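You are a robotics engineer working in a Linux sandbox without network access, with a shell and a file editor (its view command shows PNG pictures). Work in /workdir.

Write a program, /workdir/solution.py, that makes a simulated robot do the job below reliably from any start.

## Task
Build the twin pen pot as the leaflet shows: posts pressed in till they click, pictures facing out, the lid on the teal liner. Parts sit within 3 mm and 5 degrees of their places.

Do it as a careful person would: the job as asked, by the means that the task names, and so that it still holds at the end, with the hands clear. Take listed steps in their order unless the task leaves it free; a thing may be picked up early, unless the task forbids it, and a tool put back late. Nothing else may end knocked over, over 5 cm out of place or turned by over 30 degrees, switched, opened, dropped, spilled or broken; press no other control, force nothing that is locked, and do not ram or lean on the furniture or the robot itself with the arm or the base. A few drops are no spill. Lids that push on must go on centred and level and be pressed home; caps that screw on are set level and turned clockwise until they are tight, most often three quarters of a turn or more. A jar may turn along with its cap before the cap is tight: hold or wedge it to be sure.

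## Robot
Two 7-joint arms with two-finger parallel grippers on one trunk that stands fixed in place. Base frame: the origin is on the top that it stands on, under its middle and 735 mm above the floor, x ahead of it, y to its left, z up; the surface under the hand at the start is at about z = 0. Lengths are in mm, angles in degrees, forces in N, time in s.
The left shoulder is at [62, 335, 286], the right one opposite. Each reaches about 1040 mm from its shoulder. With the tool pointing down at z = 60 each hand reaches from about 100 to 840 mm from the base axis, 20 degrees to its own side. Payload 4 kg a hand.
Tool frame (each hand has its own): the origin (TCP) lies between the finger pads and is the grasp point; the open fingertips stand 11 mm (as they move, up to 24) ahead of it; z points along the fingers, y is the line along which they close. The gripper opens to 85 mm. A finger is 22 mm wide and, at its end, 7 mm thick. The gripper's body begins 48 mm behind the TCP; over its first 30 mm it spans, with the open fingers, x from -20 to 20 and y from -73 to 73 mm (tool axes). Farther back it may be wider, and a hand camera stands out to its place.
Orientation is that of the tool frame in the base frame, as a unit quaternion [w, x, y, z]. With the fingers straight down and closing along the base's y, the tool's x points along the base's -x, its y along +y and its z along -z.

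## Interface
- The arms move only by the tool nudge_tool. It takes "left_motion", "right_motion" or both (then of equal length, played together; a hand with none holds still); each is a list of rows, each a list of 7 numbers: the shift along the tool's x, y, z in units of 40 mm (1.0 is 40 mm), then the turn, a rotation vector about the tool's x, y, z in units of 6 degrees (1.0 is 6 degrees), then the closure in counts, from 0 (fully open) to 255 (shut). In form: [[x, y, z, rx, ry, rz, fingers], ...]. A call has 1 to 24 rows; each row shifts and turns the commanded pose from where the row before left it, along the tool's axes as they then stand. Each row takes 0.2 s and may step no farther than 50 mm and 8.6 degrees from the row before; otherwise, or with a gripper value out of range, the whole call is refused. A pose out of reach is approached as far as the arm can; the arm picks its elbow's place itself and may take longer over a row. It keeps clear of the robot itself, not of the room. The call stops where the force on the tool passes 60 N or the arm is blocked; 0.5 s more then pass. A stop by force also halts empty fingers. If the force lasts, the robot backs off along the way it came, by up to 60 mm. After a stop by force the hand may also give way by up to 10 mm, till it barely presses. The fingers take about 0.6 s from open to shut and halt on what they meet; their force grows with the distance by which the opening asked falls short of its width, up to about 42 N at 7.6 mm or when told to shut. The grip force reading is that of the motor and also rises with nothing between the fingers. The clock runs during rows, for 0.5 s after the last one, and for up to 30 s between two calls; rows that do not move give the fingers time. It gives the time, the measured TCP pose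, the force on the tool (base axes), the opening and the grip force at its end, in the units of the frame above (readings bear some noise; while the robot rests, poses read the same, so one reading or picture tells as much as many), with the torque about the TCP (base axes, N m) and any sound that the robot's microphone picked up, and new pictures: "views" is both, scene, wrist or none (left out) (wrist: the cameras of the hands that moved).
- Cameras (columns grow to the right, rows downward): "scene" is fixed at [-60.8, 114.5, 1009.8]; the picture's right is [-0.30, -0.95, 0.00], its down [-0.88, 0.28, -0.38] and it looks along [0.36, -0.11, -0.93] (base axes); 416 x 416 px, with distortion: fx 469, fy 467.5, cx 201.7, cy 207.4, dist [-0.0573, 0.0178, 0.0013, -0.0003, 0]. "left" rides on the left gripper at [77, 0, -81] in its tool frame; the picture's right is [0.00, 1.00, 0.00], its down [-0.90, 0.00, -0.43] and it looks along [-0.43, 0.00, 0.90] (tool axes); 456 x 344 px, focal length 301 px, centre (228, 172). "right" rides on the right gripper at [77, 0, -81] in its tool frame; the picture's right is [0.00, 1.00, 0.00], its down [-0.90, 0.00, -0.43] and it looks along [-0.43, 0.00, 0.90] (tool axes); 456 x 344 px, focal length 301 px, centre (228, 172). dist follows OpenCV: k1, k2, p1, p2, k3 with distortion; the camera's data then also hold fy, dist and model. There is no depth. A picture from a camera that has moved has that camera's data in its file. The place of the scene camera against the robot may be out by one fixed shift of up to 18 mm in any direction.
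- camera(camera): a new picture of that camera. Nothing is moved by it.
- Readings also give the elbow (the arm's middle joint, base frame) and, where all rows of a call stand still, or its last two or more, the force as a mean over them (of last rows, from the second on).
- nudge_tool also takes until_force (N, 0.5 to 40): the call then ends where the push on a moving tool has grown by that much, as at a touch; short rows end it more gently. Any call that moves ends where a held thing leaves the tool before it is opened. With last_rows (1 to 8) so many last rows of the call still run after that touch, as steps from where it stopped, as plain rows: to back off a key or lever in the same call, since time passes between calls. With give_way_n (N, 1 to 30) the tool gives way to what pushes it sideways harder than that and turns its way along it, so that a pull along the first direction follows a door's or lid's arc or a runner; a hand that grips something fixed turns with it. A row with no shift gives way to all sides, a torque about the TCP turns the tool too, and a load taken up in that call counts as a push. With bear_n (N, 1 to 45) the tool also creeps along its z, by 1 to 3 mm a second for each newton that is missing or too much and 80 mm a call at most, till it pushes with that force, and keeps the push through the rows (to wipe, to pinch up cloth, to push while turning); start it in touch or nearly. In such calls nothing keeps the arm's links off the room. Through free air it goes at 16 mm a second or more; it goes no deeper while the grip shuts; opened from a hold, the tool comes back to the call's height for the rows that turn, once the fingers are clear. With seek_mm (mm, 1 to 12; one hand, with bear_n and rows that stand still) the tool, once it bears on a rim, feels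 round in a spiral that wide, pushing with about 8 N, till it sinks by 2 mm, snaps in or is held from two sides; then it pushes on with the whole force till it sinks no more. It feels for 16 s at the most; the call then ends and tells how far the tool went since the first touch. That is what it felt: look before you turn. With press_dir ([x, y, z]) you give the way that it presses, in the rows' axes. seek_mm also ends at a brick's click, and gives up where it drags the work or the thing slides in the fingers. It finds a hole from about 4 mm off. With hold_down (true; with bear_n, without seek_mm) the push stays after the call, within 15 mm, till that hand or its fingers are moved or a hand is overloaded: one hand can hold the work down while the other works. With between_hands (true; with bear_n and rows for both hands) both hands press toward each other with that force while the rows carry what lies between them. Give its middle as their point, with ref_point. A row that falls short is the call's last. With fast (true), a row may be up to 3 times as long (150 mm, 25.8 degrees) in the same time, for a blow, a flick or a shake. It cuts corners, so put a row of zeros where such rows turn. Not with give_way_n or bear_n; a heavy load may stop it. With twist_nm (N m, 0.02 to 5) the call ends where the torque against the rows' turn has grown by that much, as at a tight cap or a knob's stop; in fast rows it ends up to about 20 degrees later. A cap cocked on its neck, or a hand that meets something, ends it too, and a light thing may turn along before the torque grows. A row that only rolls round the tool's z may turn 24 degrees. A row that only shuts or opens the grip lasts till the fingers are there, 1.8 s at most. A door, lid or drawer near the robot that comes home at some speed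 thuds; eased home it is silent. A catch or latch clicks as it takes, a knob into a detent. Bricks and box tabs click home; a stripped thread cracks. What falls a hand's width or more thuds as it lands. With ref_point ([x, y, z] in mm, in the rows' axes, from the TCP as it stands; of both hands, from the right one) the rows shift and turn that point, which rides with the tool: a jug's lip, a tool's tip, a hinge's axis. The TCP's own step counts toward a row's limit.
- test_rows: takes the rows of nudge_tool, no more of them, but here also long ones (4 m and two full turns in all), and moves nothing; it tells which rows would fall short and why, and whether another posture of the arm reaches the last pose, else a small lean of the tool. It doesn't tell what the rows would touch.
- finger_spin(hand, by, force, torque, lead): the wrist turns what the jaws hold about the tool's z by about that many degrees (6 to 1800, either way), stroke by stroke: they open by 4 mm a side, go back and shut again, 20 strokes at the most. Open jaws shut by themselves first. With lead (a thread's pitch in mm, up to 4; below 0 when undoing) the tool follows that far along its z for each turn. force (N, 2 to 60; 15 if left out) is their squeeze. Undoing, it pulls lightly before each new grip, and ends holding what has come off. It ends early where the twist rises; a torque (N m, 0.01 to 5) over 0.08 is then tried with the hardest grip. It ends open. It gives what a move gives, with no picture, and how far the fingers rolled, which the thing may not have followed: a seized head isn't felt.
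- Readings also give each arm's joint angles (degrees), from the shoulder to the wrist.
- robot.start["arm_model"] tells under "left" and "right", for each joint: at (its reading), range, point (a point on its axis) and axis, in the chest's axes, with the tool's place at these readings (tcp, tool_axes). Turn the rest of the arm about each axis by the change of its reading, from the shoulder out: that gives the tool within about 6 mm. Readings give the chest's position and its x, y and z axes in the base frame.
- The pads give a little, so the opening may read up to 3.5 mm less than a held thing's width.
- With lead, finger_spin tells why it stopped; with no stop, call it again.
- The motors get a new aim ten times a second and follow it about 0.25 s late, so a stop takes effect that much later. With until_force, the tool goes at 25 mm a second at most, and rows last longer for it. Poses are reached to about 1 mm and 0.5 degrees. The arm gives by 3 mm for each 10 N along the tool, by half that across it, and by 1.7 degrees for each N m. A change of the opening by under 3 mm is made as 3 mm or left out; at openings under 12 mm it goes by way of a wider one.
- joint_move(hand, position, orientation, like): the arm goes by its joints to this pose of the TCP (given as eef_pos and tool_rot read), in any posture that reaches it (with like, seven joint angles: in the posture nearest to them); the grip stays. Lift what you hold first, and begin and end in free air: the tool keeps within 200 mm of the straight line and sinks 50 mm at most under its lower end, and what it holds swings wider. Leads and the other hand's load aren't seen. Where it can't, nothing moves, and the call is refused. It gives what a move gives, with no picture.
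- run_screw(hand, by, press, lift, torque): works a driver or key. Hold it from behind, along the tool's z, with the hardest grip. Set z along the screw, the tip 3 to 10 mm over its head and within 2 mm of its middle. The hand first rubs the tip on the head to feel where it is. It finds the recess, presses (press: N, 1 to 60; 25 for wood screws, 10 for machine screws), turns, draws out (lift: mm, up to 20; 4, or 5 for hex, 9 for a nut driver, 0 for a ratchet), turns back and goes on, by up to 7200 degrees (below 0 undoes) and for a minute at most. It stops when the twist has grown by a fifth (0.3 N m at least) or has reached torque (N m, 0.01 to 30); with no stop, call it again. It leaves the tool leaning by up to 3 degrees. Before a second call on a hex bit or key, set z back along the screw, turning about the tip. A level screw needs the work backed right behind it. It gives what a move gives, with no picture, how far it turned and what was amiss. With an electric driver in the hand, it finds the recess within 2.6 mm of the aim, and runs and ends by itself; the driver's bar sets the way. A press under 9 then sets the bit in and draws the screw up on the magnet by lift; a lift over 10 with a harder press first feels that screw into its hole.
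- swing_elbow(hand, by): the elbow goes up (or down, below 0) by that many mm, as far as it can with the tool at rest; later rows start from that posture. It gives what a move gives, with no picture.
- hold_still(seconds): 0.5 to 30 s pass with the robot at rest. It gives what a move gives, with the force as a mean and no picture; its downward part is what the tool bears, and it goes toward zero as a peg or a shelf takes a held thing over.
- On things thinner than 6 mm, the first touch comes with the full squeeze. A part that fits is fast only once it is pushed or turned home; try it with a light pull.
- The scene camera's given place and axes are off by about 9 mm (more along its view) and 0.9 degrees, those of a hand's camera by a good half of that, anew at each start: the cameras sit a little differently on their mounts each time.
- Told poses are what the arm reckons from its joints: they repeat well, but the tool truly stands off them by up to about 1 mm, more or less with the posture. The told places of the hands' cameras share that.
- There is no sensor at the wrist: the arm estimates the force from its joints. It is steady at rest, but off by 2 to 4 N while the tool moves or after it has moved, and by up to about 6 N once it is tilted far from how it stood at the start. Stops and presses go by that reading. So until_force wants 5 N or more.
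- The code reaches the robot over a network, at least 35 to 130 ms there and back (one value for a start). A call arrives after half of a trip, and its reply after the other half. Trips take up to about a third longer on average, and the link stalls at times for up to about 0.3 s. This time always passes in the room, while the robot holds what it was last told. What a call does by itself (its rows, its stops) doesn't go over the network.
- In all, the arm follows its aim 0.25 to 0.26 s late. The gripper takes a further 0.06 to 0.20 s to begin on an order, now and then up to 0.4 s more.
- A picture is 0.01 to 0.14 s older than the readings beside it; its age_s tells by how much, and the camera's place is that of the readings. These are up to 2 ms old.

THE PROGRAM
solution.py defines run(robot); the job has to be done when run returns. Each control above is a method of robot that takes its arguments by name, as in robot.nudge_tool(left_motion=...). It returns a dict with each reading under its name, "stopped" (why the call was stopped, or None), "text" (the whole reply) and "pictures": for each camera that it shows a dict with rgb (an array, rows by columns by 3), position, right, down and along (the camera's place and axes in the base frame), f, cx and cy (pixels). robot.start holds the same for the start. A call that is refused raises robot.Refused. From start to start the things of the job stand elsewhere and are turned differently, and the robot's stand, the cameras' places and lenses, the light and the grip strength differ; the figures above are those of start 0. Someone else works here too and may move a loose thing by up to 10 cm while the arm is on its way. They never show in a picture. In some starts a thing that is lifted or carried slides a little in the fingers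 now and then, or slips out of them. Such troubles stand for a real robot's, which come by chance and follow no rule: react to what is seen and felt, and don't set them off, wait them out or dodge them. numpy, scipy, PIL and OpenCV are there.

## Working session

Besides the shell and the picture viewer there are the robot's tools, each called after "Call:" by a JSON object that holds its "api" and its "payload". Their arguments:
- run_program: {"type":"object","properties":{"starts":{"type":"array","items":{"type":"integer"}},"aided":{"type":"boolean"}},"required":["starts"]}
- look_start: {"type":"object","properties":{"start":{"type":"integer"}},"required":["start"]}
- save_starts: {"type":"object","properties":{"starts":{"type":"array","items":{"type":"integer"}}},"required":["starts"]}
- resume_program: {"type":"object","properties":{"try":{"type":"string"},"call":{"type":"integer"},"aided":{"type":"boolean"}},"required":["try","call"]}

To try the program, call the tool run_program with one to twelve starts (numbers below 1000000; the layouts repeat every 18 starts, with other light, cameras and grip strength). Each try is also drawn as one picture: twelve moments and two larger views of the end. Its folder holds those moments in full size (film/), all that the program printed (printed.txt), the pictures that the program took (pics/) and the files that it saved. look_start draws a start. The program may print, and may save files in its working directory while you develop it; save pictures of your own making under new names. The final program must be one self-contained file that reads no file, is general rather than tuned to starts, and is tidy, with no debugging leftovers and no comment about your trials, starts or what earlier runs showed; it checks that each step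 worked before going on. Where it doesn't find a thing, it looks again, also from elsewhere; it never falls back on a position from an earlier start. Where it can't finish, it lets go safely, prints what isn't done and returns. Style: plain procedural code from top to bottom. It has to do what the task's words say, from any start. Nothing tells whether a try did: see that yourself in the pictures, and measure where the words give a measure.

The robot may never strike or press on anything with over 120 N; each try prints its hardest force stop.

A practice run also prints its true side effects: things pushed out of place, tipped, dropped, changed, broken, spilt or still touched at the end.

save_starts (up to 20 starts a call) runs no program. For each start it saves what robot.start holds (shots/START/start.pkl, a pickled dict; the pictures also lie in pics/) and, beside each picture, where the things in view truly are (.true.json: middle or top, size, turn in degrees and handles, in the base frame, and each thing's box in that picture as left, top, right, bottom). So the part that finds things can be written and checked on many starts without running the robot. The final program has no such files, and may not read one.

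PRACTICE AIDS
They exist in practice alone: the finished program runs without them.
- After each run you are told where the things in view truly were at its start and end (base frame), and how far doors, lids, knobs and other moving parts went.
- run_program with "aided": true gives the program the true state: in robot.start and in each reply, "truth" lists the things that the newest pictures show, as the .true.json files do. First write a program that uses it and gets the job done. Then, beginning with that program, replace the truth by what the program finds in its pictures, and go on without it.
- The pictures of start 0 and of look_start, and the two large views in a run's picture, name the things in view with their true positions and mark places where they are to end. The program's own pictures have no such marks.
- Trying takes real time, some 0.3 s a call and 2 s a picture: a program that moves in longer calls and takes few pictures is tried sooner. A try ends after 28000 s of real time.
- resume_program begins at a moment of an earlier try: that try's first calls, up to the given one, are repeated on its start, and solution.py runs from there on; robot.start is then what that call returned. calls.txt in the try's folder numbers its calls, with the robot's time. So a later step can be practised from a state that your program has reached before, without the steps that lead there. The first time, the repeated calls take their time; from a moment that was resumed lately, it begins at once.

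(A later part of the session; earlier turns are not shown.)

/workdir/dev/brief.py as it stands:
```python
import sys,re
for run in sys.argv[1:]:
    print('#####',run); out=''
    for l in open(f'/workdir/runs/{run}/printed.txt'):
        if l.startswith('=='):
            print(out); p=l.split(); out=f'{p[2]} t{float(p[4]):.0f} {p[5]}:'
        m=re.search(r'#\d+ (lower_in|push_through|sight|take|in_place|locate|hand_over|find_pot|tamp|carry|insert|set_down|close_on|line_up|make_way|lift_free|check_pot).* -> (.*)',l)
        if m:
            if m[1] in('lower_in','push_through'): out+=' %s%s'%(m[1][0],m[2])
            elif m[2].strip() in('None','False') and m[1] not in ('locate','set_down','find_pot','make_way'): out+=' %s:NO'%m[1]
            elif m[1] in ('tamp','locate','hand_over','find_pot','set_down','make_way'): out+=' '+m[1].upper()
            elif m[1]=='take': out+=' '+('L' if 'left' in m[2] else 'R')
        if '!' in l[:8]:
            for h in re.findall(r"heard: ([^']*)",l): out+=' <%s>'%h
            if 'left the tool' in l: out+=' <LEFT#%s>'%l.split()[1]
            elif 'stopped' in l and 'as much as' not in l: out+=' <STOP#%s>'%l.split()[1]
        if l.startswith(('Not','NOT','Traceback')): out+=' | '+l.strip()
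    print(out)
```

Call:
{"api": "run_program", "payload": {"starts": [3,4,8,9,11,13,27,29], "aided": true}}

```text
start 3: the program ran to its end; ended at 886 s after 270 calls; force stops 0; side effects: none; picture: runs/019_start3/film.png
truly, at the start (base frame, mm): pen pot plinth middle [310.0, 98.0, 22.0], turned -90.0 degrees; picture panel middle [445.0, -170.0, 44.0], turned -90.0 degrees; picture panel middle [385.0, -170.0, 44.0], turned -90.0 degrees; picture panel middle [325.0, -170.0, 44.0], turned -90.0 degrees; picture panel middle [265.0, -170.0, 44.0], turned -90.0 degrees; pink panel middle [445.0, -262.0, 44.0], turned -90.0 degrees; pink panel middle [385.0, -262.0, 44.0], turned -90.0 degrees; pink panel middle [325.0, -262.0, 44.0], turned -90.0 degrees; white top frame middle [435.0, 255.0, 24.0], turned -90.0 degrees; red liner middle [435.0, 124.0, 53.0], turned -90.0 degrees; teal liner middle [435.0, 44.0, 53.0], turned -90.0 degrees; liner lid middle [255.0, -262.0, 21.0], turned -90.0 degrees; grooved post middle [280.0, 232.0, 54.0], turned -90.0 degrees; grooved post middle [280.0, 280.0, 54.0], turned -90.0 degrees; grooved post middle [280.0, 328.0, 54.0], turned -90.0 degrees; grooved post middle [335.0, 232.0, 54.0], turned -90.0 degrees
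truly, at the end (base frame, mm): pen pot plinth middle [311.0, 97.0, 22.0], turned -90.0 degrees; picture panel middle [445.0, -170.0, 44.0], turned -90.0 degrees; picture panel middle [385.0, -170.0, 44.0], turned -90.0 degrees; picture panel middle [325.0, -170.0, 44.0], turned -90.0 degrees; picture panel middle [265.0, -170.0, 44.0], turned -90.0 degrees; pink panel middle [311.0, 161.0, 70.0], turned -1.0 degrees; pink panel middle [311.0, 97.0, 70.0], turned -1.0 degrees; pink panel middle [287.0, 85.0, 62.0], turned -74.0 degrees; white top frame middle [435.0, 255.0, 24.0], turned -90.0 degrees; red liner middle [436.0, 124.0, 53.0], turned -90.0 degrees; teal liner middle [407.0, -48.0, 53.0], turned 180.0 degrees; liner lid middle [255.0, -262.0, 21.0], turned -90.0 degrees; grooved post middle [279.0, 97.0, 67.0], turned 179.0 degrees; grooved post middle [280.0, 161.0, 67.0], turned -90.0 degrees; grooved post middle [343.0, 32.0, 67.0], turned -91.0 degrees; grooved post middle [344.0, 160.0, 67.0], turned -91.0 degrees
                                                                                                                                                                                                                                                                                                                                                                                                                                                                                                                                                                                                                                                                                                                                                                                                                                                                                                                                                                                                                                                                                                                                                                                                                                                                                                                                                                                                    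                                                                                                                                                                                                                                                                                                                                                                                                                                                                                                                                                                                                                                                                                                                                                                                                                                                                                                                                                                                                                                                                       
END built 8 real 1202 s cpu 223 {'left': '[3.65 1.44 0.80|-0.5 0.3 -0.1]', 'right': '[-3.22 -6.01 0.39|-0.1 0.2 -0.5]'}

start 4: the program ran to its end; ended at 1089 s after 344 calls; force stops 0; side effects: none; picture: runs/019_start4/film.png
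truly, at the start (base frame, mm): pen pot plinth middle [310.0, 98.0, 22.0], turned -90.0 degrees; picture panel middle [445.0, -170.0, 44.0], turned -90.0 degrees; picture panel middle [385.0, -170.0, 44.0], turned -90.0 degrees; picture panel middle [325.0, -170.0, 44.0], turned -90.0 degrees; picture panel middle [265.0, -170.0, 44.0], turned -90.0 degrees; pink panel middle [445.0, -262.0, 44.0], turned -90.0 degrees; pink panel middle [385.0, -262.0, 44.0], turned -90.0 degrees; pink panel middle [325.0, -262.0, 44.0], turned -90.0 degrees; white top frame middle [435.0, 255.0, 24.0], turned -90.0 degrees; red liner middle [435.0, 124.0, 53.0], turned -90.0 degrees; teal liner middle [435.0, 44.0, 53.0], turned -90.0 degrees; liner lid middle [255.0, -262.0, 21.0], turned -90.0 degrees; grooved post middle [280.0, 232.0, 54.0], turned -90.0 degrees; grooved post middle [280.0, 280.0, 54.0], turned -90.0 degrees; grooved post middle [280.0, 328.0, 54.0], turned -90.0 degrees; grooved post middle [335.0, 232.0, 54.0], turned -90.0 degrees
truly, at the end (base frame, mm): pen pot plinth middle [312.0, 100.0, 22.0], turned -90.0 degrees; picture panel middle [280.0, 68.0, 70.0], turned -90.0 degrees; picture panel middle [325.0, -170.0, 44.0], turned -89.0 degrees; picture panel middle [265.0, -170.0, 44.0], turned -90.0 degrees; pink panel middle [312.0, 36.0, 70.0], turned 0.0 degrees; pink panel middle [313.0, 100.0, 70.0], turned -1.0 degrees; white top frame middle [435.0, 255.0, 24.0], turned -90.0 degrees; red liner middle [436.0, 124.0, 53.0], turned -91.0 degrees; liner lid middle [255.0, -262.0, 21.0], turned -90.0 degrees; grooved post middle [280.0, 36.0, 67.0], turned -90.0 degrees; grooved post middle [280.0, 100.0, 67.0], turned -90.0 degrees; grooved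 post middle [344.0, 35.0, 67.0], turned -90.0 degrees; orange t-shirt middle [261.0, 587.0, 38.0], its own corners (two of the hem, then the upper outer ends) [[188.0, 587.0, 1.0], [260.0, 601.0, 1.0], [314.0, 494.0, 1.0], [212.0, 672.0, 1.0]], the middle of its top edge [340.0, 578.0, 7.0], 19% lying open
                                                                                                                                                                                                                                                                                                                                                                                                                                                                                                                                                                                                                                                                                                                                                                                                                                                                                                                                                                                                                                                                                                                                                                                                                                                                                                                                                                                                                                                                                                                                                                                                                                                                                                                                                                                                                                                                                                                                                                                                                                                                                                                                                                           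                                                                                                                                                                                                                                                                                              
END built 11 real 1442 s cpu 252 {'left': '[1.90 -1.07 1.95|-0.0 0.0 0.2]', 'right': '[-2.22 -0.84 -7.22|-0.1 0.5 -0.0]'}

start 8: the program ran to its end; ended at 1255 s after 440 calls; force stops 0; side effects: none; picture: runs/019_start8/film.png
truly, at the start (base frame, mm): pen pot plinth middle [310.0, 98.0, 22.0], turned -90.0 degrees; picture panel middle [445.0, -170.0, 44.0], turned -90.0 degrees; picture panel middle [385.0, -170.0, 44.0], turned -90.0 degrees; picture panel middle [325.0, -170.0, 44.0], turned -90.0 degrees; pink panel middle [445.0, -262.0, 44.0], turned -90.0 degrees; pink panel middle [385.0, -262.0, 44.0], turned -90.0 degrees; pink panel middle [325.0, -262.0, 44.0], turned -90.0 degrees; white top frame middle [435.0, 255.0, 24.0], turned -90.0 degrees; red liner middle [435.0, 124.0, 53.0], turned -90.0 degrees; teal liner middle [435.0, 44.0, 53.0], turned -90.0 degrees; grooved post middle [280.0, 232.0, 54.0], turned -90.0 degrees; grooved post middle [280.0, 280.0, 54.0], turned -90.0 degrees; grooved post middle [280.0, 328.0, 54.0], turned -90.0 degrees; grooved post middle [335.0, 232.0, 54.0], turned -90.0 degrees; grooved post middle [335.0, 280.0, 54.0], turned -90.0 degrees; grooved post middle [335.0, 328.0, 54.0], turned -90.0 degrees
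truly, at the end (base frame, mm): pen pot plinth middle [314.0, 97.0, 22.0], turned -89.0 degrees; picture panel middle [282.0, 129.0, 70.0], turned -89.0 degrees; pink panel middle [315.0, 33.0, 70.0], turned -179.0 degrees; pink panel middle [313.0, 161.0, 70.0], turned 1.0 degrees; white top frame middle [313.0, 97.0, 108.0], turned -90.0 degrees; red liner middle [314.0, 129.0, 79.0], turned -90.0 degrees; teal liner middle [314.0, 65.0, 79.0], turned -90.0 degrees; liner lid middle [314.0, 64.0, 128.0], turned -89.0 degrees; grooved post middle [345.0, 161.0, 67.0], turned -89.0 degrees; grooved post middle [283.0, 32.0, 67.0], turned -90.0 degrees; grooved post middle [347.0, 33.0, 67.0], turned -89.0 degrees; grooved post middle [281.0, 160.0, 67.0], turned -89.0 degrees; orange t-shirt middle [261.0, 587.0, 38.0], its own corners (two of the hem, then the upper outer ends) [[188.0, 587.0, 1.0], [260.0, 601.0, 1.0], [314.0, 494.0, 1.0], [212.0, 672.0, 1.0]], the middle of its top edge [340.0, 578.0, 7.0], 19% lying open
                                                                                                                                                                                                                                                                                                                                                                                                                                                                                                                                                                                                                                                                                                                                                                                                                                                                                                                                                                                                                                                                                                                                                                                                                                                                                                                                                                                                           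                                                                                                                                                                                                                                                                                                                                                                                                                                                                                                                                                                                                                                                                                                                                                                                                                                                                                                                                                                                                                                                               
END built 17 real 1707 s cpu 241 {'left': '[4.36 -3.01 6.64|-0.2 0.1 -0.4]', 'right': '[-2.06 2.45 7.52|-0.5 0.3 -0.2]'}

start 9: the program ran to its end; ended at 1340 s after 467 calls; force stops 0; side effects: none; picture: runs/019_start9/film.png
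truly, at the start (base frame, mm): pen pot plinth middle [310.0, 98.0, 22.0], turned -90.0 degrees; picture panel middle [445.0, -170.0, 44.0], turned -90.0 degrees; picture panel middle [385.0, -170.0, 44.0], turned -90.0 degrees; picture panel middle [325.0, -170.0, 44.0], turned -90.0 degrees; picture panel middle [265.0, -170.0, 44.0], turned -90.0 degrees; pink panel middle [445.0, -262.0, 44.0], turned -90.0 degrees; pink panel middle [385.0, -262.0, 44.0], turned -90.0 degrees; pink panel middle [325.0, -262.0, 44.0], turned -90.0 degrees; white top frame middle [435.0, 255.0, 24.0], turned -90.0 degrees; red liner middle [435.0, 124.0, 53.0], turned -90.0 degrees; teal liner middle [435.0, 44.0, 53.0], turned -90.0 degrees; liner lid middle [255.0, -262.0, 21.0], turned -90.0 degrees; grooved post middle [280.0, 232.0, 54.0], turned -90.0 degrees; grooved post middle [280.0, 280.0, 54.0], turned -90.0 degrees; grooved post middle [280.0, 328.0, 54.0], turned -90.0 degrees; grooved post middle [335.0, 232.0, 54.0], turned -90.0 degrees
truly, at the end (base frame, mm): pen pot plinth middle [314.0, 97.0, 22.0], turned -89.0 degrees; picture panel middle [281.0, 129.0, 70.0], turned -90.0 degrees; picture panel middle [282.0, 65.0, 70.0], turned -89.0 degrees; white top frame middle [313.0, 96.0, 108.0], turned -90.0 degrees; red liner middle [314.0, 128.0, 79.0], turned -180.0 degrees; teal liner middle [314.0, 63.0, 79.0], turned -90.0 degrees; liner lid middle [314.0, 64.0, 128.0], turned -90.0 degrees; grooved post middle [282.0, 32.0, 67.0], turned -90.0 degrees; grooved post middle [282.0, 96.0, 67.0], turned -89.0 degrees; grooved post middle [346.0, 33.0, 67.0], turned -89.0 degrees; grooved post middle [281.0, 160.0, 67.0], turned -89.0 degrees; grooved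 post middle [346.0, 97.0, 67.0], turned -90.0 degrees; grooved post middle [345.0, 161.0, 67.0], turned -89.0 degrees; orange t-shirt middle [261.0, 587.0, 38.0], its own corners (two of the hem, then the upper outer ends) [[188.0, 587.0, 1.0], [260.0, 601.0, 1.0], [314.0, 494.0, 1.0], [212.0, 672.0, 1.0]], the middle of its top edge [340.0, 578.0, 7.0], 19% lying open
                                                                                                                                                                                                                                                                                                                                                                                                                                                                                                                                                                                                                                                                                                                                                                                                                                                                                                                                                                                                                                                                                                                                                                                                                                                                                                                                                                                                                                                                                                                                                                                                                                                                                                                                                                                                                                                                                                                                                                                                                                                                                                           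                                                                                                                                                                                                                                                                                                                                                          
END built 17 real 1763 s cpu 260 {'left': '[-2.06 -0.50 -6.04|-0.1 -0.1 -0.5]', 'right': '[-6.69 -5.69 -1.31|0.2 -0.2 -0.3]'}

start 11: the program ran to its end; ended at 1489 s after 510 calls; force stops 0; side effects: none; picture: runs/019_start11/film.png
truly, at the start (base frame, mm): pen pot plinth middle [310.0, 98.0, 22.0], turned -90.0 degrees; picture panel middle [445.0, -170.0, 44.0], turned -90.0 degrees; picture panel middle [385.0, -170.0, 44.0], turned -90.0 degrees; picture panel middle [325.0, -170.0, 44.0], turned -90.0 degrees; pink panel middle [445.0, -262.0, 44.0], turned -90.0 degrees; pink panel middle [385.0, -262.0, 44.0], turned -90.0 degrees; pink panel middle [325.0, -262.0, 44.0], turned -90.0 degrees; white top frame middle [435.0, 255.0, 24.0], turned -90.0 degrees; red liner middle [435.0, 124.0, 53.0], turned -90.0 degrees; teal liner middle [435.0, 44.0, 53.0], turned -90.0 degrees; liner lid middle [255.0, -262.0, 21.0], turned -90.0 degrees; grooved post middle [280.0, 232.0, 54.0], turned -90.0 degrees; grooved post middle [280.0, 280.0, 54.0], turned -90.0 degrees; grooved post middle [280.0, 328.0, 54.0], turned -90.0 degrees; grooved post middle [335.0, 232.0, 54.0], turned -90.0 degrees; grooved post middle [335.0, 280.0, 54.0], turned -90.0 degrees
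truly, at the end (base frame, mm): pen pot plinth middle [312.0, 95.0, 22.0], turned -90.0 degrees; picture panel middle [280.0, 127.0, 70.0], turned -89.0 degrees; picture panel middle [280.0, 63.0, 70.0], turned -90.0 degrees; picture panel middle [343.0, 128.0, 70.0], turned 90.0 degrees; picture panel middle [344.0, 63.0, 70.0], turned 90.0 degrees; pink panel middle [311.0, 159.0, 70.0], turned 1.0 degrees; white top frame middle [312.0, 95.0, 108.0], turned -89.0 degrees; red liner middle [313.0, 127.0, 79.0], turned -90.0 degrees; teal liner middle [314.0, 62.0, 79.0], turned -89.0 degrees; liner lid middle [313.0, 63.0, 128.0], turned -89.0 degrees; grooved post middle [343.0, 159.0, 67.0], turned -90.0 degrees; grooved post middle [280.0, 95.0, 67.0], turned -90.0 degrees; grooved post middle [344.0, 31.0, 67.0], turned -90.0 degrees; grooved post middle [279.0, 159.0, 67.0], turned -89.0 degrees; grooved post middle [280.0, 31.0, 67.0], turned -89.0 degrees; grooved post middle [344.0, 95.0, 67.0], turned -89.0 degrees
                                                                                                                                                                                                                                                                                                                                                                                                                                                                                                                                                                                                                                                                                                                                                                                                                                                                                                                                                                                                                                                                                                                                                                                                                                                                                                                                                                                                          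                                                                                                                                                                                                                                                                                                                                                                                                                                                                                                                                                                                                                                                                                                                                                                                                                                                                                                                                                                                                                                                                 
END built 17 real 1960 s cpu 277 {'left': '[3.36 -0.30 2.27|-0.2 0.1 -0.1]', 'right': '[1.13 -0.16 5.74|-0.1 0.1 0.4]'}

start 13: the program ran to its end; ended at 1305 s after 447 calls; force stops 0; side effects: none; picture: runs/019_start13/film.png
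truly, at the start (base frame, mm): pen pot plinth middle [310.0, 98.0, 22.0], turned -90.0 degrees; picture panel middle [445.0, -170.0, 44.0], turned -90.0 degrees; picture panel middle [385.0, -170.0, 44.0], turned -90.0 degrees; picture panel middle [325.0, -170.0, 44.0], turned -90.0 degrees; picture panel middle [265.0, -170.0, 44.0], turned -90.0 degrees; pink panel middle [445.0, -262.0, 44.0], turned -90.0 degrees; pink panel middle [385.0, -262.0, 44.0], turned -90.0 degrees; pink panel middle [325.0, -262.0, 44.0], turned -90.0 degrees; white top frame middle [435.0, 255.0, 24.0], turned -90.0 degrees; red liner middle [435.0, 124.0, 53.0], turned -90.0 degrees; teal liner middle [435.0, 44.0, 53.0], turned -90.0 degrees; liner lid middle [255.0, -262.0, 21.0], turned -90.0 degrees; grooved post middle [280.0, 232.0, 54.0], turned -90.0 degrees; grooved post middle [280.0, 280.0, 54.0], turned -90.0 degrees; grooved post middle [280.0, 328.0, 54.0], turned -90.0 degrees; grooved post middle [335.0, 232.0, 54.0], turned -90.0 degrees
truly, at the end (base frame, mm): pen pot plinth middle [312.0, 96.0, 22.0], turned -90.0 degrees; picture panel middle [280.0, 128.0, 70.0], turned -90.0 degrees; picture panel middle [280.0, 64.0, 70.0], turned -90.0 degrees; picture panel middle [344.0, 64.0, 70.0], turned 90.0 degrees; picture panel middle [344.0, 128.0, 70.0], turned 90.0 degrees; white top frame middle [312.0, 95.0, 108.0], turned -90.0 degrees; red liner middle [313.0, 126.0, 79.0], turned -90.0 degrees; teal liner middle [313.0, 62.0, 79.0], turned -90.0 degrees; liner lid middle [313.0, 63.0, 128.0], turned -90.0 degrees; grooved post middle [344.0, 160.0, 67.0], turned -180.0 degrees; grooved post middle [280.0, 32.0, 67.0], turned -89.0 degrees; grooved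 post middle [344.0, 96.0, 67.0], turned -89.0 degrees; grooved post middle [280.0, 160.0, 67.0], turned -90.0 degrees; grooved post middle [280.0, 95.0, 67.0], turned -90.0 degrees; grooved post middle [344.0, 32.0, 67.0], turned 91.0 degrees; orange t-shirt middle [261.0, 587.0, 38.0], its own corners (two of the hem, then the upper outer ends) [[188.0, 587.0, 1.0], [260.0, 601.0, 1.0], [314.0, 494.0, 1.0], [212.0, 672.0, 1.0]], the middle of its top edge [340.0, 578.0, 7.0], 19% lying open
                                                                                                                                                                                                                                                                                                                                                                                                                                                                                                                                                                                                                                                                                                                                                                                                                                                                                                                                                                                                                                                                                                                                                                                                                                                                                                                                                                                                                                                                                                                                                                                                                                                                                                                                                                                                                                                                                                                                                                              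                                                                                                                                                                                                                                                                                                                                                                                                                                                                                          
END built 17 real 1733 s cpu 243 {'left': '[-3.09 0.40 6.81|0.1 -0.6 -0.3]', 'right': '[0.14 -6.64 -6.93|-0.0 -0.4 -0.7]'}

start 27: the program ran to its end; ended at 2303 s after 753 calls; force stops 0; side effects: none; picture: runs/019_start27/film.png
truly, at the start (base frame, mm): pen pot plinth middle [310.0, 98.0, 22.0], turned -90.0 degrees; picture panel middle [445.0, -170.0, 44.0], turned -90.0 degrees; picture panel middle [385.0, -170.0, 44.0], turned -90.0 degrees; picture panel middle [325.0, -170.0, 44.0], turned -90.0 degrees; picture panel middle [265.0, -170.0, 44.0], turned -90.0 degrees; pink panel middle [445.0, -262.0, 44.0], turned -90.0 degrees; pink panel middle [385.0, -262.0, 44.0], turned -90.0 degrees; pink panel middle [325.0, -262.0, 44.0], turned -90.0 degrees; white top frame middle [435.0, 255.0, 24.0], turned -90.0 degrees; red liner middle [435.0, 124.0, 53.0], turned -90.0 degrees; teal liner middle [435.0, 44.0, 53.0], turned -90.0 degrees; liner lid middle [255.0, -262.0, 21.0], turned -90.0 degrees; grooved post middle [280.0, 232.0, 54.0], turned -90.0 degrees; grooved post middle [280.0, 280.0, 54.0], turned -90.0 degrees; grooved post middle [280.0, 328.0, 54.0], turned -90.0 degrees; grooved post middle [335.0, 232.0, 54.0], turned -90.0 degrees
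truly, at the end (base frame, mm): pen pot plinth middle [328.0, 99.0, 22.0], turned -91.0 degrees; picture panel middle [296.0, 131.0, 70.0], turned -91.0 degrees; picture panel middle [295.0, 68.0, 70.0], turned -91.0 degrees; pink panel middle [328.0, 163.0, 70.0], turned 179.0 degrees; white top frame middle [333.0, 99.0, 114.0], turned -90.0 degrees; red liner middle [334.0, 132.0, 85.0], turned -90.0 degrees; teal liner middle [333.0, 66.0, 84.0], turned -91.0 degrees; liner lid middle [182.0, -60.0, 13.0], turned -2.0 degrees; grooved post middle [360.0, 163.0, 67.0], turned -90.0 degrees; grooved post middle [295.0, 35.0, 67.0], turned -91.0 degrees; grooved post middle [296.0, 163.0, 67.0], turned -91.0 degrees; grooved post middle [296.0, 99.0, 67.0], turned -90.0 degrees; orange t-shirt middle [261.0, 587.0, 38.0], its own corners (two of the hem, then the upper outer ends) [[188.0, 587.0, 1.0], [260.0, 601.0, 1.0], [314.0, 494.0, 1.0], [212.0, 672.0, 1.0]], the middle of its top edge [340.0, 578.0, 7.0], 19% lying open
                                                                                                                                                                                                                                                                                                                                                                                                                                                                                                                                                                                                                                                                                                                                                                                                                                                                                                                                                                                                                                                                                                                                                                                                                                                                                                                                                                                                        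                                                                                                                                                                                                                                                                                                                                                                                                                                                                                                                                                                                                                                                                                                                                                                                                                                                                                                                                                                                                                                                                  
END built 16 real 2863 s cpu 472 {'left': '[-3.59 -2.00 -0.96|-0.0 0.5 -0.6]', 'right': '[2.82 -0.63 0.94|0.7 0.1 0.1]'}

start 29: the program ran to its end; ended at 1103 s after 388 calls; force stops 0; side effects: none; picture: runs/019_start29/film.png
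truly, at the start (base frame, mm): pen pot plinth middle [310.0, 98.0, 22.0], turned -90.0 degrees; picture panel middle [445.0, -170.0, 44.0], turned -90.0 degrees; picture panel middle [385.0, -170.0, 44.0], turned -90.0 degrees; picture panel middle [325.0, -170.0, 44.0], turned -90.0 degrees; picture panel middle [265.0, -170.0, 44.0], turned -90.0 degrees; pink panel middle [445.0, -262.0, 44.0], turned -90.0 degrees; pink panel middle [385.0, -262.0, 44.0], turned -90.0 degrees; pink panel middle [325.0, -262.0, 44.0], turned -90.0 degrees; white top frame middle [435.0, 255.0, 24.0], turned -90.0 degrees; red liner middle [435.0, 124.0, 53.0], turned -90.0 degrees; teal liner middle [435.0, 44.0, 53.0], turned -90.0 degrees; liner lid middle [255.0, -262.0, 21.0], turned -90.0 degrees; grooved post middle [280.0, 232.0, 54.0], turned -90.0 degrees; grooved post middle [280.0, 280.0, 54.0], turned -90.0 degrees; grooved post middle [280.0, 328.0, 54.0], turned -90.0 degrees; grooved post middle [335.0, 232.0, 54.0], turned -90.0 degrees
truly, at the end (base frame, mm): pen pot plinth middle [312.0, 97.0, 22.0], turned -90.0 degrees; picture panel middle [280.0, 129.0, 70.0], turned -90.0 degrees; picture panel middle [281.0, 64.0, 70.0], turned -90.0 degrees; pink panel middle [313.0, 33.0, 70.0], turned -180.0 degrees; white top frame middle [312.0, 98.0, 108.0], turned -89.0 degrees; red liner middle [313.0, 129.0, 79.0], turned -89.0 degrees; teal liner middle [313.0, 65.0, 79.0], turned -89.0 degrees; liner lid middle [313.0, 65.0, 128.0], turned -89.0 degrees; grooved post middle [280.0, 161.0, 67.0], turned -89.0 degrees; grooved post middle [280.0, 97.0, 67.0], turned -90.0 degrees; grooved post middle [344.0, 97.0, 67.0], turned -89.0 degrees; grooved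 post middle [281.0, 33.0, 67.0], turned 180.0 degrees; grooved post middle [345.0, 33.0, 67.0], turned -90.0 degrees
                                                                                                                                                                                                                                                                                                                                                                                                                                                                                                                                                                                                                                                                                                                                                                                                                                                                                                                                                                                                                                                                                                                                                                                                                                                                                                                                                                                                                                                                                                                                                                                                                                                                                                                                                                                                                                                                                                                                                                                                                                                                                                                                                                                                                                                                                                                                                                          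                                                                                                  
END built 17 real 1523 s cpu 210 {'left': '[-3.96 4.13 5.02|0.4 0.6 -0.4]', 'right': '[5.64 7.70 2.84|-0.0 -0.1 0.3]'}
```

```bash
cd /workdir && ls && cat mk.sh && ./mk.sh final && wc -l solution.py && cat dev/odd.sh && dev/odd.sh 019 | head -150
```

```text
dev
mk.sh
pics
runs
shots
solution.py
src
src_v1
src_v2
src_v3
src_v4
src_v5
src_v6
start0
#!/bin/bash
# mk.sh [final | extra.py]
cd /workdir
python3 - <<'P'
import glob,re
s='\n\n\n'.join(open(f).read().strip('\n') for f in sorted(glob.glob('src/*.py')))
open('solution.py','w').write(re.sub(r'\n{4,}','\n\n\n',s)+'\n')
P
if [ "$1" != final ]; then cat dev/wrap.py "$@" >> solution.py; fi
python3 -c "import runpy; runpy.run_path('solution.py')" && wc -l solution.py
1537 solution.py
1537 solution.py
#!/bin/bash
for r in /workdir/runs/$1_*; do r=$(basename $r); python3 /workdir/dev/brief.py $r > /tmp/b.txt; echo "## $r snaps $(grep -c snap /tmp/b.txt)"; grep -E 'LOCATE|Not|NO|STOP|l[0-9.-]+ (p[0-9.-]+ )?l[0-9.-]|thud|Trace' /tmp/b.txt | sed 's/ FIND_POT//g; s/Still to set in.*//' | cut -c1-400; done
## 019_start11 snaps 6
155 t487 pink: R <LEFT#162> carry:NO LOCATE close_on:NO take:NO LOCATE close_on:NO take:NO LOCATE L hand_over:NO SET_DOWN LOCATE close_on:NO take:NO LOCATE L HAND_OVER l70.62 l0.62
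316 t1004 picture: <misread> R l1.77 TAMP in_place:NO LOCATE L l1.10
485 t1426 lid: L <LEFT#492> carry:NO LOCATE TAMP
## 019_start13 snaps 6
17 t124 post: L <thud> <LEFT#24> carry:NO LOCATE L HAND_OVER l0.97 <snap>
126 t448 post: L <thud> <LEFT#135> carry:NO LOCATE R HAND_OVER l0.70 <snap> TAMP
222 t719 pink: R <thud> <LEFT#229> carry:NO LOCATE L HAND_OVER l1.32
## 019_start27 snaps 6
115 t381 post: L l10.77 l1.00 <snap> TAMP
143 t452 pink: R <thud> <LEFT#151> carry:NO LOCATE L HAND_OVER l1.14
230 t692 picture: R <LEFT#240> line_up:NO insert:NO LOCATE TAMP
278 t820 picture: R <thud> <LEFT#287> carry:NO LOCATE L HAND_OVER l1.04
329 t966 picture: L <thud> <LEFT#339> carry:NO LOCATE R l0.23
371 t1095 top: L <LEFT#380> carry:NO LOCATE L SET_DOWN LOCATE MAKE_WAY take:NO LOCATE L l0.16
440 t1354 teal: L <LEFT#448> carry:NO LOCATE L l73.19 p0.19 <LEFT#480> TAMP
481 t1464 red: L <thud> <LEFT#488> carry:NO LOCATE L HAND_OVER l73.90 p1.00 <LEFT#540> TAMP
541 t1641 lid: L <LEFT#549> carry:NO LOCATE lift_free:NO take:NO LOCATE lift_free:NO take:NO LOCATE lift_free:NO take:NO LOCATE sight:NO take:NO LOCATE lift_free:NO take:NO LOCATE lift_free:NO take:NO LOCATE lift_free:NO take:NO LOCATE close_on:NO take:NO LOCATE sight:NO take:NO | Not done: the lid won't go in. 
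## 019_start29 snaps 6
109 t376 pink: R <thud> <LEFT#116> carry:NO LOCATE L <thud> <LEFT#135> hand_over:NO LOCATE L HAND_OVER l1.65
353 t1009 lid: L <LEFT#360> carry:NO LOCATE L l0.79
## 019_start3 snaps 6
33 t194 post: L <thud> <LEFT#40> carry:NO LOCATE L SET_DOWN LOCATE MAKE_WAY take:NO LOCATE L close_on:NO close_on:NO HAND_OVER l1.30 <snap>
126 t504 post: L <thud> <LEFT#133> carry:NO LOCATE <snap> TAMP
246 t797 pink: R <LEFT#253> carry:NO LOCATE | Not done: the pink panel lies where the fingers can't get at it. 
## 019_start4 snaps 6
91 t336 post: L <LEFT#98> line_up:NO insert:NO LOCATE L HAND_OVER l1.66 <snap>
212 t667 picture: <misread> R l0.76 in_place:NO LOCATE L l0.59
286 t860 picture: L <LEFT#294> carry:NO | Not done: the picture panel can't be found. 
## 019_start8 snaps 6
226 t649 picture: <misread> L <thud> <LEFT#236> carry:NO LOCATE L HAND_OVER l70.18 l66.29 p-0.01
308 t886 top: L <thud> <LEFT#316> carry:NO LOCATE L <LEFT#333> carry:NO LOCATE L l-0.13
406 t1157 lid: L <thud> <LEFT#413> carry:NO LOCATE R l0.21
## 019_start9 snaps 6
94 t332 post: L <thud> <LEFT#102> line_up:NO insert:NO LOCATE <snap> TAMP
190 t557 picture: <misread> R l1.04 in_place:NO LOCATE L l0.20
264 t751 picture: L <LEFT#272> carry:NO LOCATE R l0.89
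376 t1077 red: close_on:NO take:NO LOCATE L l73.04 p0.04 TAMP
414 t1188 lid: L <LEFT#421> carry:NO LOCATE close_on:NO take:NO LOCATE L l0.17 TAMP
```

```bash
cd /workdir && cat src/a_parts.py src/b_*.py && ls src
```

```text
"""Builds the twin pen pot: posts, pink panels, picture panels, top frame, liners, lid.

Each part is found by matching its known shape to the pictures of the hand cameras, which are
first calibrated on the plinth. Lengths are in mm, angles in degrees, poses are 4 x 4 matrices.
"""
import functools
import itertools

import cv2
import numpy as np
from numpy.linalg import inv, norm
from scipy.optimize import least_squares
from scipy.spatial import cKDTree
from scipy.spatial.transform import Rotation


# ---------------------------------------------------------------- poses

def pose_of(shift=(0, 0, 0), turn=(0, 0, 0)):
    pose = np.eye(4)
    pose[:3, :3] = cv2.Rodrigues(np.radians(np.array(turn, float)))[0]
    pose[:3, 3] = shift
    return pose


def at(x=0, y=0, z=0, yaw=0):
    return pose_of((x, y, z), (0, 0, yaw))


def pitched(angle):
    return pose_of(turn=(0, angle, 0))


def turn_of(pose):
    return Rotation.from_matrix(pose[:3, :3]).as_rotvec(degrees=True)


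def apply(pose, points):
    return np.asarray(points) @ pose[:3, :3].T + pose[:3, 3]


def tilt_of(pose):
    return np.degrees(np.arccos(np.clip(pose[2, 2], -1, 1)))


def apart(a, b):
    """The distance and the angle between two poses."""
    return norm(a[:3, 3] - b[:3, 3]), norm(turn_of(inv(a) @ b))


def best_of(options):
    """Of pairs of merit and choice, the choice with the most merit, or None."""
    return max(options, key=lambda option: option[0], default=(0, None))[1]


# ---------------------------------------------------------------- the kit

def box(x, y, low, high, size_x, size_y):
    return [(x - size_x / 2, y - size_y / 2, low), (x + size_x / 2, y + size_y / 2, high)]


def loop(corners):
    return list(zip(corners, corners[1:] + corners[:1]))


def rim(x, y, z, size_x, size_y):
    return loop([(x + a * size_x / 2, y + b * size_y / 2, z) for a, b in CORNERS])


def wires(solid):
    """The twelve edges of a box."""
    corners = itertools.product(*np.transpose(solid))
    return [(a, b) for a, b in itertools.combinations(corners, 2) if np.count_nonzero(np.subtract(a, b)) == 1]


def bounds_of(solids):
    return np.array([solids[:, 0].min(0), solids[:, 1].max(0)])


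def levels_of(part, pose):
    """The least and the greatest z of a part at a pose."""
    spans = part["solids"] * pose[2, :3]
    return pose[2, 3] + spans.min(1).sum(1).min(), pose[2, 3] + spans.max(1).sum(1).max()


def shape_of(edges, solids):
    """Points along the edges of a part, with the boxes that it is made of."""
    points, ways, weights = [], [], []
    for a, b in np.array(edges, float):
        length = norm(b - a)
        count = max(3, int(length / 2.5))
        margin = min(0.3, 1.5 / length)
        points += [a + t * (b - a) for t in np.linspace(margin, 1 - margin, count)]
        ways += [(b - a) / length] * count
        weights += [(3 / count) ** 0.5] * count
    points, weights, solids = np.array(points), np.array(weights), np.array(solids, float)
    return dict(points=points, ways=np.array(ways), weights=weights, solids=solids, bounds=bounds_of(solids),
                middle=points[weights == weights.min()].mean(0))


def blocks(solids, marks=()):
    """A shape of plain boxes, with further edges on them."""
    return shape_of([edge for solid in solids for edge in wires(solid)] + list(marks), solids)


def post_shape():
    side = [((8, -8, 70), (8, -3.5, 70)), ((8, 3.5, 70), (8, 8, 70)), ((4, -3.5, 70), (4, 3.5, 70)),
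            ((8, 8, 0), (8, 8, 70)), ((5, -5, -12), (5, 5, -12)), ((5, 5, -12), (5, 5, 0))]
    for s in (-1, 1):
        side += [((4, 3.5 * s, 70), (8, 3.5 * s, 70)), ((8, 2.4 * s, 0), (8, 2.4 * s, 66)),
                 ((8, 2.4 * s, 0), (8, 8 * s, 0))]
    edges = [apply(at(yaw=yaw), edge) for yaw in (0, 90, 180, 270) for edge in side]
    solids = [box(0, 0, -12, 0, 10, 10), box(0, 0, 0, 70, 8, 8), box(0, 0, 70, 73, 6, 6),
              box(0, 0, 73, 75.5, 4.5, 4.5)]
    for a, b in CORNERS:
        solids += [box(5.2 * a, 5.2 * b, 0, 66, 5.6, 5.6), box(5.75 * a, 5.75 * b, 65, 70, 4.5, 4.5)]
    return shape_of(edges, solids)


CORNERS = [(-1, -1), (1, -1), (1, 1), (-1, 1)]
HOLES = [(x, y) for y in (-64, 0, 64) for x in (32, -32)]
PLINTH = blocks([box(0, 0, -26, 0, 96, 160)], [e for x, y in HOLES for e in rim(x, y, 0, 10.4, 10.4)])
PANEL = blocks([box(0, 0, 0, 69, 55, 4)])
FRAME = shape_of(wires(box(0, 0, 0, 6, 82, 146)) + [e for x, y in HOLES for e in rim(x, y, 6, 7.5, 7.5)]
                 + [e for y in (-32, 32) for z in (0, 6) for e in rim(0, y, z, 48, 48)],
                 [box(x, 0, 0, 6, 17, 146) for x in (-32.5, 32.5)]
                 + [box(0, y, 0, 6, 82, 17 if y else 16) for y in (-64.5, 0, 64.5)])
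LINER = shape_of(wires(box(0, 0, 0, 88, 46, 46)) + rim(0, 0, 88, 42, 42),
                 [box(x, 0, 0, 88, 2, 46) for x in (-22, 22)] + [box(0, y, 0, 88, 46, 2) for y in (-22, 22)]
                 + [box(0, 0, 0, 2, 46, 46)])
LID = shape_of(wires(box(0, 0, 0, 3, 46, 46)),
               [box(0, 0, -7, 0, 41, 41), box(0, 0, 0, 3, 46, 46), box(0, 0, 3, 17.5, 14, 14)])
FLOOR = shape_of([((0, 0, 0), (1, 0, 0))], [box(0, 0, -200, 0, 2000, 2000)])

# A part's origin lies in the face that it rests on in the pot (the plinth's in its top), and the
# fingers close along its y. rest: its origin over the mat as laid out; repeat: the turn after which
# it looks the same; width: between the fingers; depth: how far they reach past its top; travel: from
# where it meets its seat to where it is home; push: the force that it is pressed home with.
KIT = {
    "plinth": dict(PLINTH, colour="brown", rest=26, repeat=180),
    "post": dict(post_shape(), colour="wood", rest=13, repeat=90, width=16, depth=36.5, travel=12, push=32),
    "pink panel": dict(PANEL, colour="pink", rest=0, repeat=180, width=4, depth=33, travel=70, push=13),
    "picture panel": dict(PANEL, colour="white", rest=0, repeat=180, width=4, depth=33, travel=70, push=13),
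    "top frame": dict(FRAME, colour="white", rest=12, repeat=180, width=16, depth=16, travel=5.5, push=24),
    "teal liner": dict(LINER, colour="teal", rest=0, repeat=90, width=46, depth=10.5, travel=76, push=24),
    "red liner": dict(LINER, colour="red", rest=0, repeat=90, width=46, depth=10.5, travel=76, push=24),
    "lid": dict(LID, colour="white", rest=7, repeat=90, width=14, depth=13, travel=7, push=30),
}

# Ranges of log(red / green), of log(blue / green) and of the brightness over the picture's median.
COLOURS = {
    "brown": [(0.03, 0.6), (-0.5, 0.08), (0.2, 1.9)],
    "wood": [(0.08, 0.55), (-0.85, -0.14), (0.5, 9)],
    "pink": [(0.3, 0.8), (-0.17, 0.3), (0.5, 9)],
    "white": [(-0.13, 0.14), (-0.18, 0.14), (1.05, 9)],
    "teal": [(-2.5, -0.35), (-0.2, 0.2), (0.1, 9)],
    "red": [(0.68, 3), (-0.25, 0.5), (0.1, 9)],
}

# The leaflet's steps: which part goes where on the plinth. A panel's picture is on its +y face.
STEPS = ([("post", at(x, y)) for x, y in HOLES]
         + [("pink panel", at(0, y)) for y in (64, 0, -64)]
         + [("picture panel", at(x, y, 0, -90 * np.sign(x))) for x in (-32, 32) for y in (32, -32)]
         + [("top frame", at(z=70)), ("teal liner", at(0, -32, 0, 90)), ("red liner", at(0, 32, 0, 90)),
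            ("lid", at(0, -32, 88))])


# ---------------------------------------------------------------- the hands

SIDE = {"left": 1, "right": -1}
DOWN = pitched(180)
PAD = 10        # the middle of the pads' hold, ahead of the TCP
WRIST = 310     # the wrist joint, behind the TCP


def finger_reach(opening):
    """How far the fingertips stand ahead of the TCP."""
    return np.sqrt(57 ** 2 - (opening / 2 - 5) ** 2) - 33


def finger_solids(opening):
    tip, inner = finger_reach(opening), opening / 2
    layers = [(0, 7.5, 11, 0), (6, 16, 8, -7), (8, 24, 14, -34), (12, min(50, 73 - inner), 20, -52)]
    return np.array([box(0, s * (inner + (a + b) / 2), -48, tip + end, 2 * half, b - a)
                     for s in (-1, 1) for a, b, half, end in layers])


@functools.cache
def hand_shape(opening):
    """The fingers, the gripper's body and the camera."""
    return blocks(list(finger_solids(opening)) + [box(0, 0, -78, -48, 40, 130), box(0, 0, -160, -78, 80, 84),
                                                  box(75, 0, -115, -62, 46, 50)])


def tool_pose(reply, hand):
    w, x, y, z = reply[hand + "_tool_rot"]
    return pose_of(reply[hand + "_eef_pos"], Rotation.from_quat([x, y, z, w]).as_rotvec(degrees=True))


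def tool_now(job, hand):
    return tool_pose(job["reply"], hand)


def opening_now(job, hand):
    return job["reply"][hand + "_gripper_width"]


def wrist_of(job, hand, tool):
    """Where the wrist is from the shoulder, and that direction's bearing."""
    wrist = apply(tool, (0, 0, -WRIST)) - job["shoulder"][hand]
    return wrist, np.degrees(np.arctan2(wrist[1], wrist[0]))


def stance_of(job, hand, tool):
    """A tool pose as place, lean and yaw, with the yaw counted within the wrist's one turn."""
    axis = np.cross(tool[:3, 2], (0, 0, 1))
    lean = axis / (norm(axis) + 1e-12) * np.degrees(np.arctan2(norm(axis), -tool[2, 2]))
    upright = pose_of(turn=-lean) @ tool
    yaw = np.degrees(np.arctan2(-upright[1, 0], -upright[0, 0]))
    bearing = wrist_of(job, hand, tool)[1]
    return np.r_[tool[:3, 3], lean, bearing + (yaw - bearing) % 360]


def ease_of(job, hand, tool):
    """How far the arm is from its limits at a tool pose: below 0 out of reach, 1 at ease."""
    wrist, bearing = wrist_of(job, hand, tool)
    span = norm(wrist)
    upper, fore = job["arm"]
    rise = np.arcsin(wrist[2] / span) + np.arccos(min((upper ** 2 + span ** 2 - fore ** 2) / (2 * upper * span), 1))
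    forearm = (wrist - apply(at(yaw=bearing), (upper * np.cos(rise), 0, upper * np.sin(rise)))) @ tool[:3, :3]
    bend, roll = np.degrees(np.arctan2([norm(forearm[:2]), forearm[1]], [forearm[2], forearm[0]]))
    twist = max(abs(roll), abs(stance_of(job, hand, tool)[6] - bearing - 180))
    off_trunk = norm(apply(tool, [(0, 0, 0), (100, 0, -90), (0, 0, -WRIST)])[:, :2], axis=1).min()
    return min((span - 255) / 40, (705 - span) / 60, (165 - twist) / 30, (113 - bend) / 15, (bend - 8) / 12,
               (off_trunk - 90) / 100, 1)


# ---------------------------------------------------------------- moving

FADING = (1.2, -1, 0.8, -0.6, 0.4, -0.2, 0, 0)


def line(job, hand, start, end, step):
    """The poses of the rows from one tool pose to another, with a soft start and end."""
    a, b = stance_of(job, hand, start), stance_of(job, hand, end)
    count = int(np.ceil(max(norm((b - a)[:3]) / step, (norm((b - a)[3:6]) + abs(b - a)[6]) / 8.2, 1)))
    stances = [a + (b - a) * t for t in np.r_[(np.arange(count) + 0.5) / count, 1]]
    return [pose_of(s[:3], s[3:6]) @ at(yaw=s[6]) @ DOWN for s in stances]


def drive(job, hand, path, views="none", **options):
    """Takes the tool through the poses, one a row. Tells whether it arrived."""
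    steps = [inv(a) @ b for a, b in zip([job["aim"][hand]] + path, path)]
    rows = [np.r_[s[:3, 3] / 40, turn_of(s) / 6, job["closure"][hand]].tolist() for s in steps]
    stopped = None
    while rows and not stopped:
        batch, rows = rows[:24], rows[24:]
        reply = job["robot"].nudge_tool(**{hand + "_motion": batch}, views="none" if rows else views, **options)
        job["reply"], stopped = reply, reply["stopped"]
        job["heard"] += [text for text in reply["text"].splitlines() if text.startswith("heard")]
    distance, angle = apart(path[-1], tool_now(job, hand))
    job["aim"][hand] = tool_now(job, hand) if stopped or distance > 6 or angle > 2 else path[-1]
    return not stopped and distance <= 6 and angle <= 2


def move(job, hand, goals, step=42, rest=0, **options):
    corners = [job["aim"][hand]] + goals
    path = [pose for a, b in zip(corners, goals) if max(apart(a, b)) > 0.01 for pose in line(job, hand, a, b, step)]
    return drive(job, hand, path + goals[-1:] * (rest if path else 1), **options)


def shake(goal):
    """A fading wobble about a pose, which frees the joints from sticking short of it."""
    return [at(*size * np.array([1, 0.8, 0.5])) @ goal for size in FADING]


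def closure_for(opening):
    return round(np.interp(opening, [0, 8.4, 25.2, 85], [255, 230, 180, 0]))


def grip(job, hand, opening):
    job["closure"][hand] = closure_for(opening)
    drive(job, hand, [job["aim"][hand]])


def raised(tool, level):
    return at(z=max(level - tool[2, 3], 0)) @ tool


def over_top(job, hand, goal):
    """The corners of a way to a pose on which the hand and its load clear everything."""
    load = job["loads"].get(hand)
    level = job["skyline"] + 22 + (max(np.ptp(load["part"]["bounds"][:, 2]) + 12, 50) if load else 25)
    return [raised(job["aim"][hand], level), raised(goal, level), goal]


def park_pose(hand):
    return at(360, 540 * SIDE[hand], 290, 90 * SIDE[hand]) @ DOWN


def unwind(job, hand):
    """Parks an arm at its own side, with its elbow straight up if it can get there by its joints."""
    side, tool = SIDE[hand], park_pose(hand)
    bearing = wrist_of(job, hand, tool)[1]
    twist = stance_of(job, hand, tool)[6] - bearing - 180
    try:
        job["reply"] = job["robot"].joint_move(
            hand=hand, position=tool[:3, 3].tolist(), like=[-side * bearing, 12, 0, 95, 0, 73, -side * twist],
            orientation=np.roll(Rotation.from_matrix(tool[:3, :3]).as_quat(), 1).tolist())
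        job["aim"][hand] = tool_now(job, hand)
    except job["robot"].Refused:
        park(job, hand)


def park(job, hand):
    """Takes a hand out of the way to its own side, turning it no more than it has to."""
    goal = job["aim"][hand].copy()
    goal[:3, 3] = park_pose(hand)[:3, 3]
    if apart(goal, job["aim"][hand])[0] > 20:
        bearing = wrist_of(job, hand, park_pose(hand))[1]
        yaw = np.clip(stance_of(job, hand, job["aim"][hand])[6], bearing + 40, bearing + 320)
        move(job, hand, over_top(job, hand, at(*goal[:3, 3], yaw) @ DOWN))


def other_hand(hand):
    return "left" if hand == "right" else "right"


def look(job, hand, goals, settle=False):
    """Moves through the poses and takes a picture at rest at the last."""
    if settle:
        arrived = drive(job, hand, line(job, hand, job["aim"][hand], goals[-1], 5) + shake(goals[-1]), "wrist")
    else:
        arrived = move(job, hand, goals, rest=2, views="wrist")
    if not arrived:
        drive(job, hand, [job["aim"][hand]], "wrist")
    distance, angle = apart(job["aim"][hand], tool_now(job, hand))
    if settle or distance > 1.3 or angle > 0.35:
        job["aim"][hand] = tool_now(job, hand)
    return view_of(job["reply"], hand)


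def aimed_at(job, hand, target, distance, yaw, lean):
    """The tool pose from which the hand's camera sees a point in the clear part of its picture."""
    tool = at(yaw=yaw) @ pitched(lean) @ DOWN
    return at(*(target - apply(tool @ job["eye"][hand], (0, -0.1 * distance, distance)))) @ tool

a_parts.py
b_motion.py
c_vision.py
d_hand.py
e_world.py
f_stray.py
g_job.py
```

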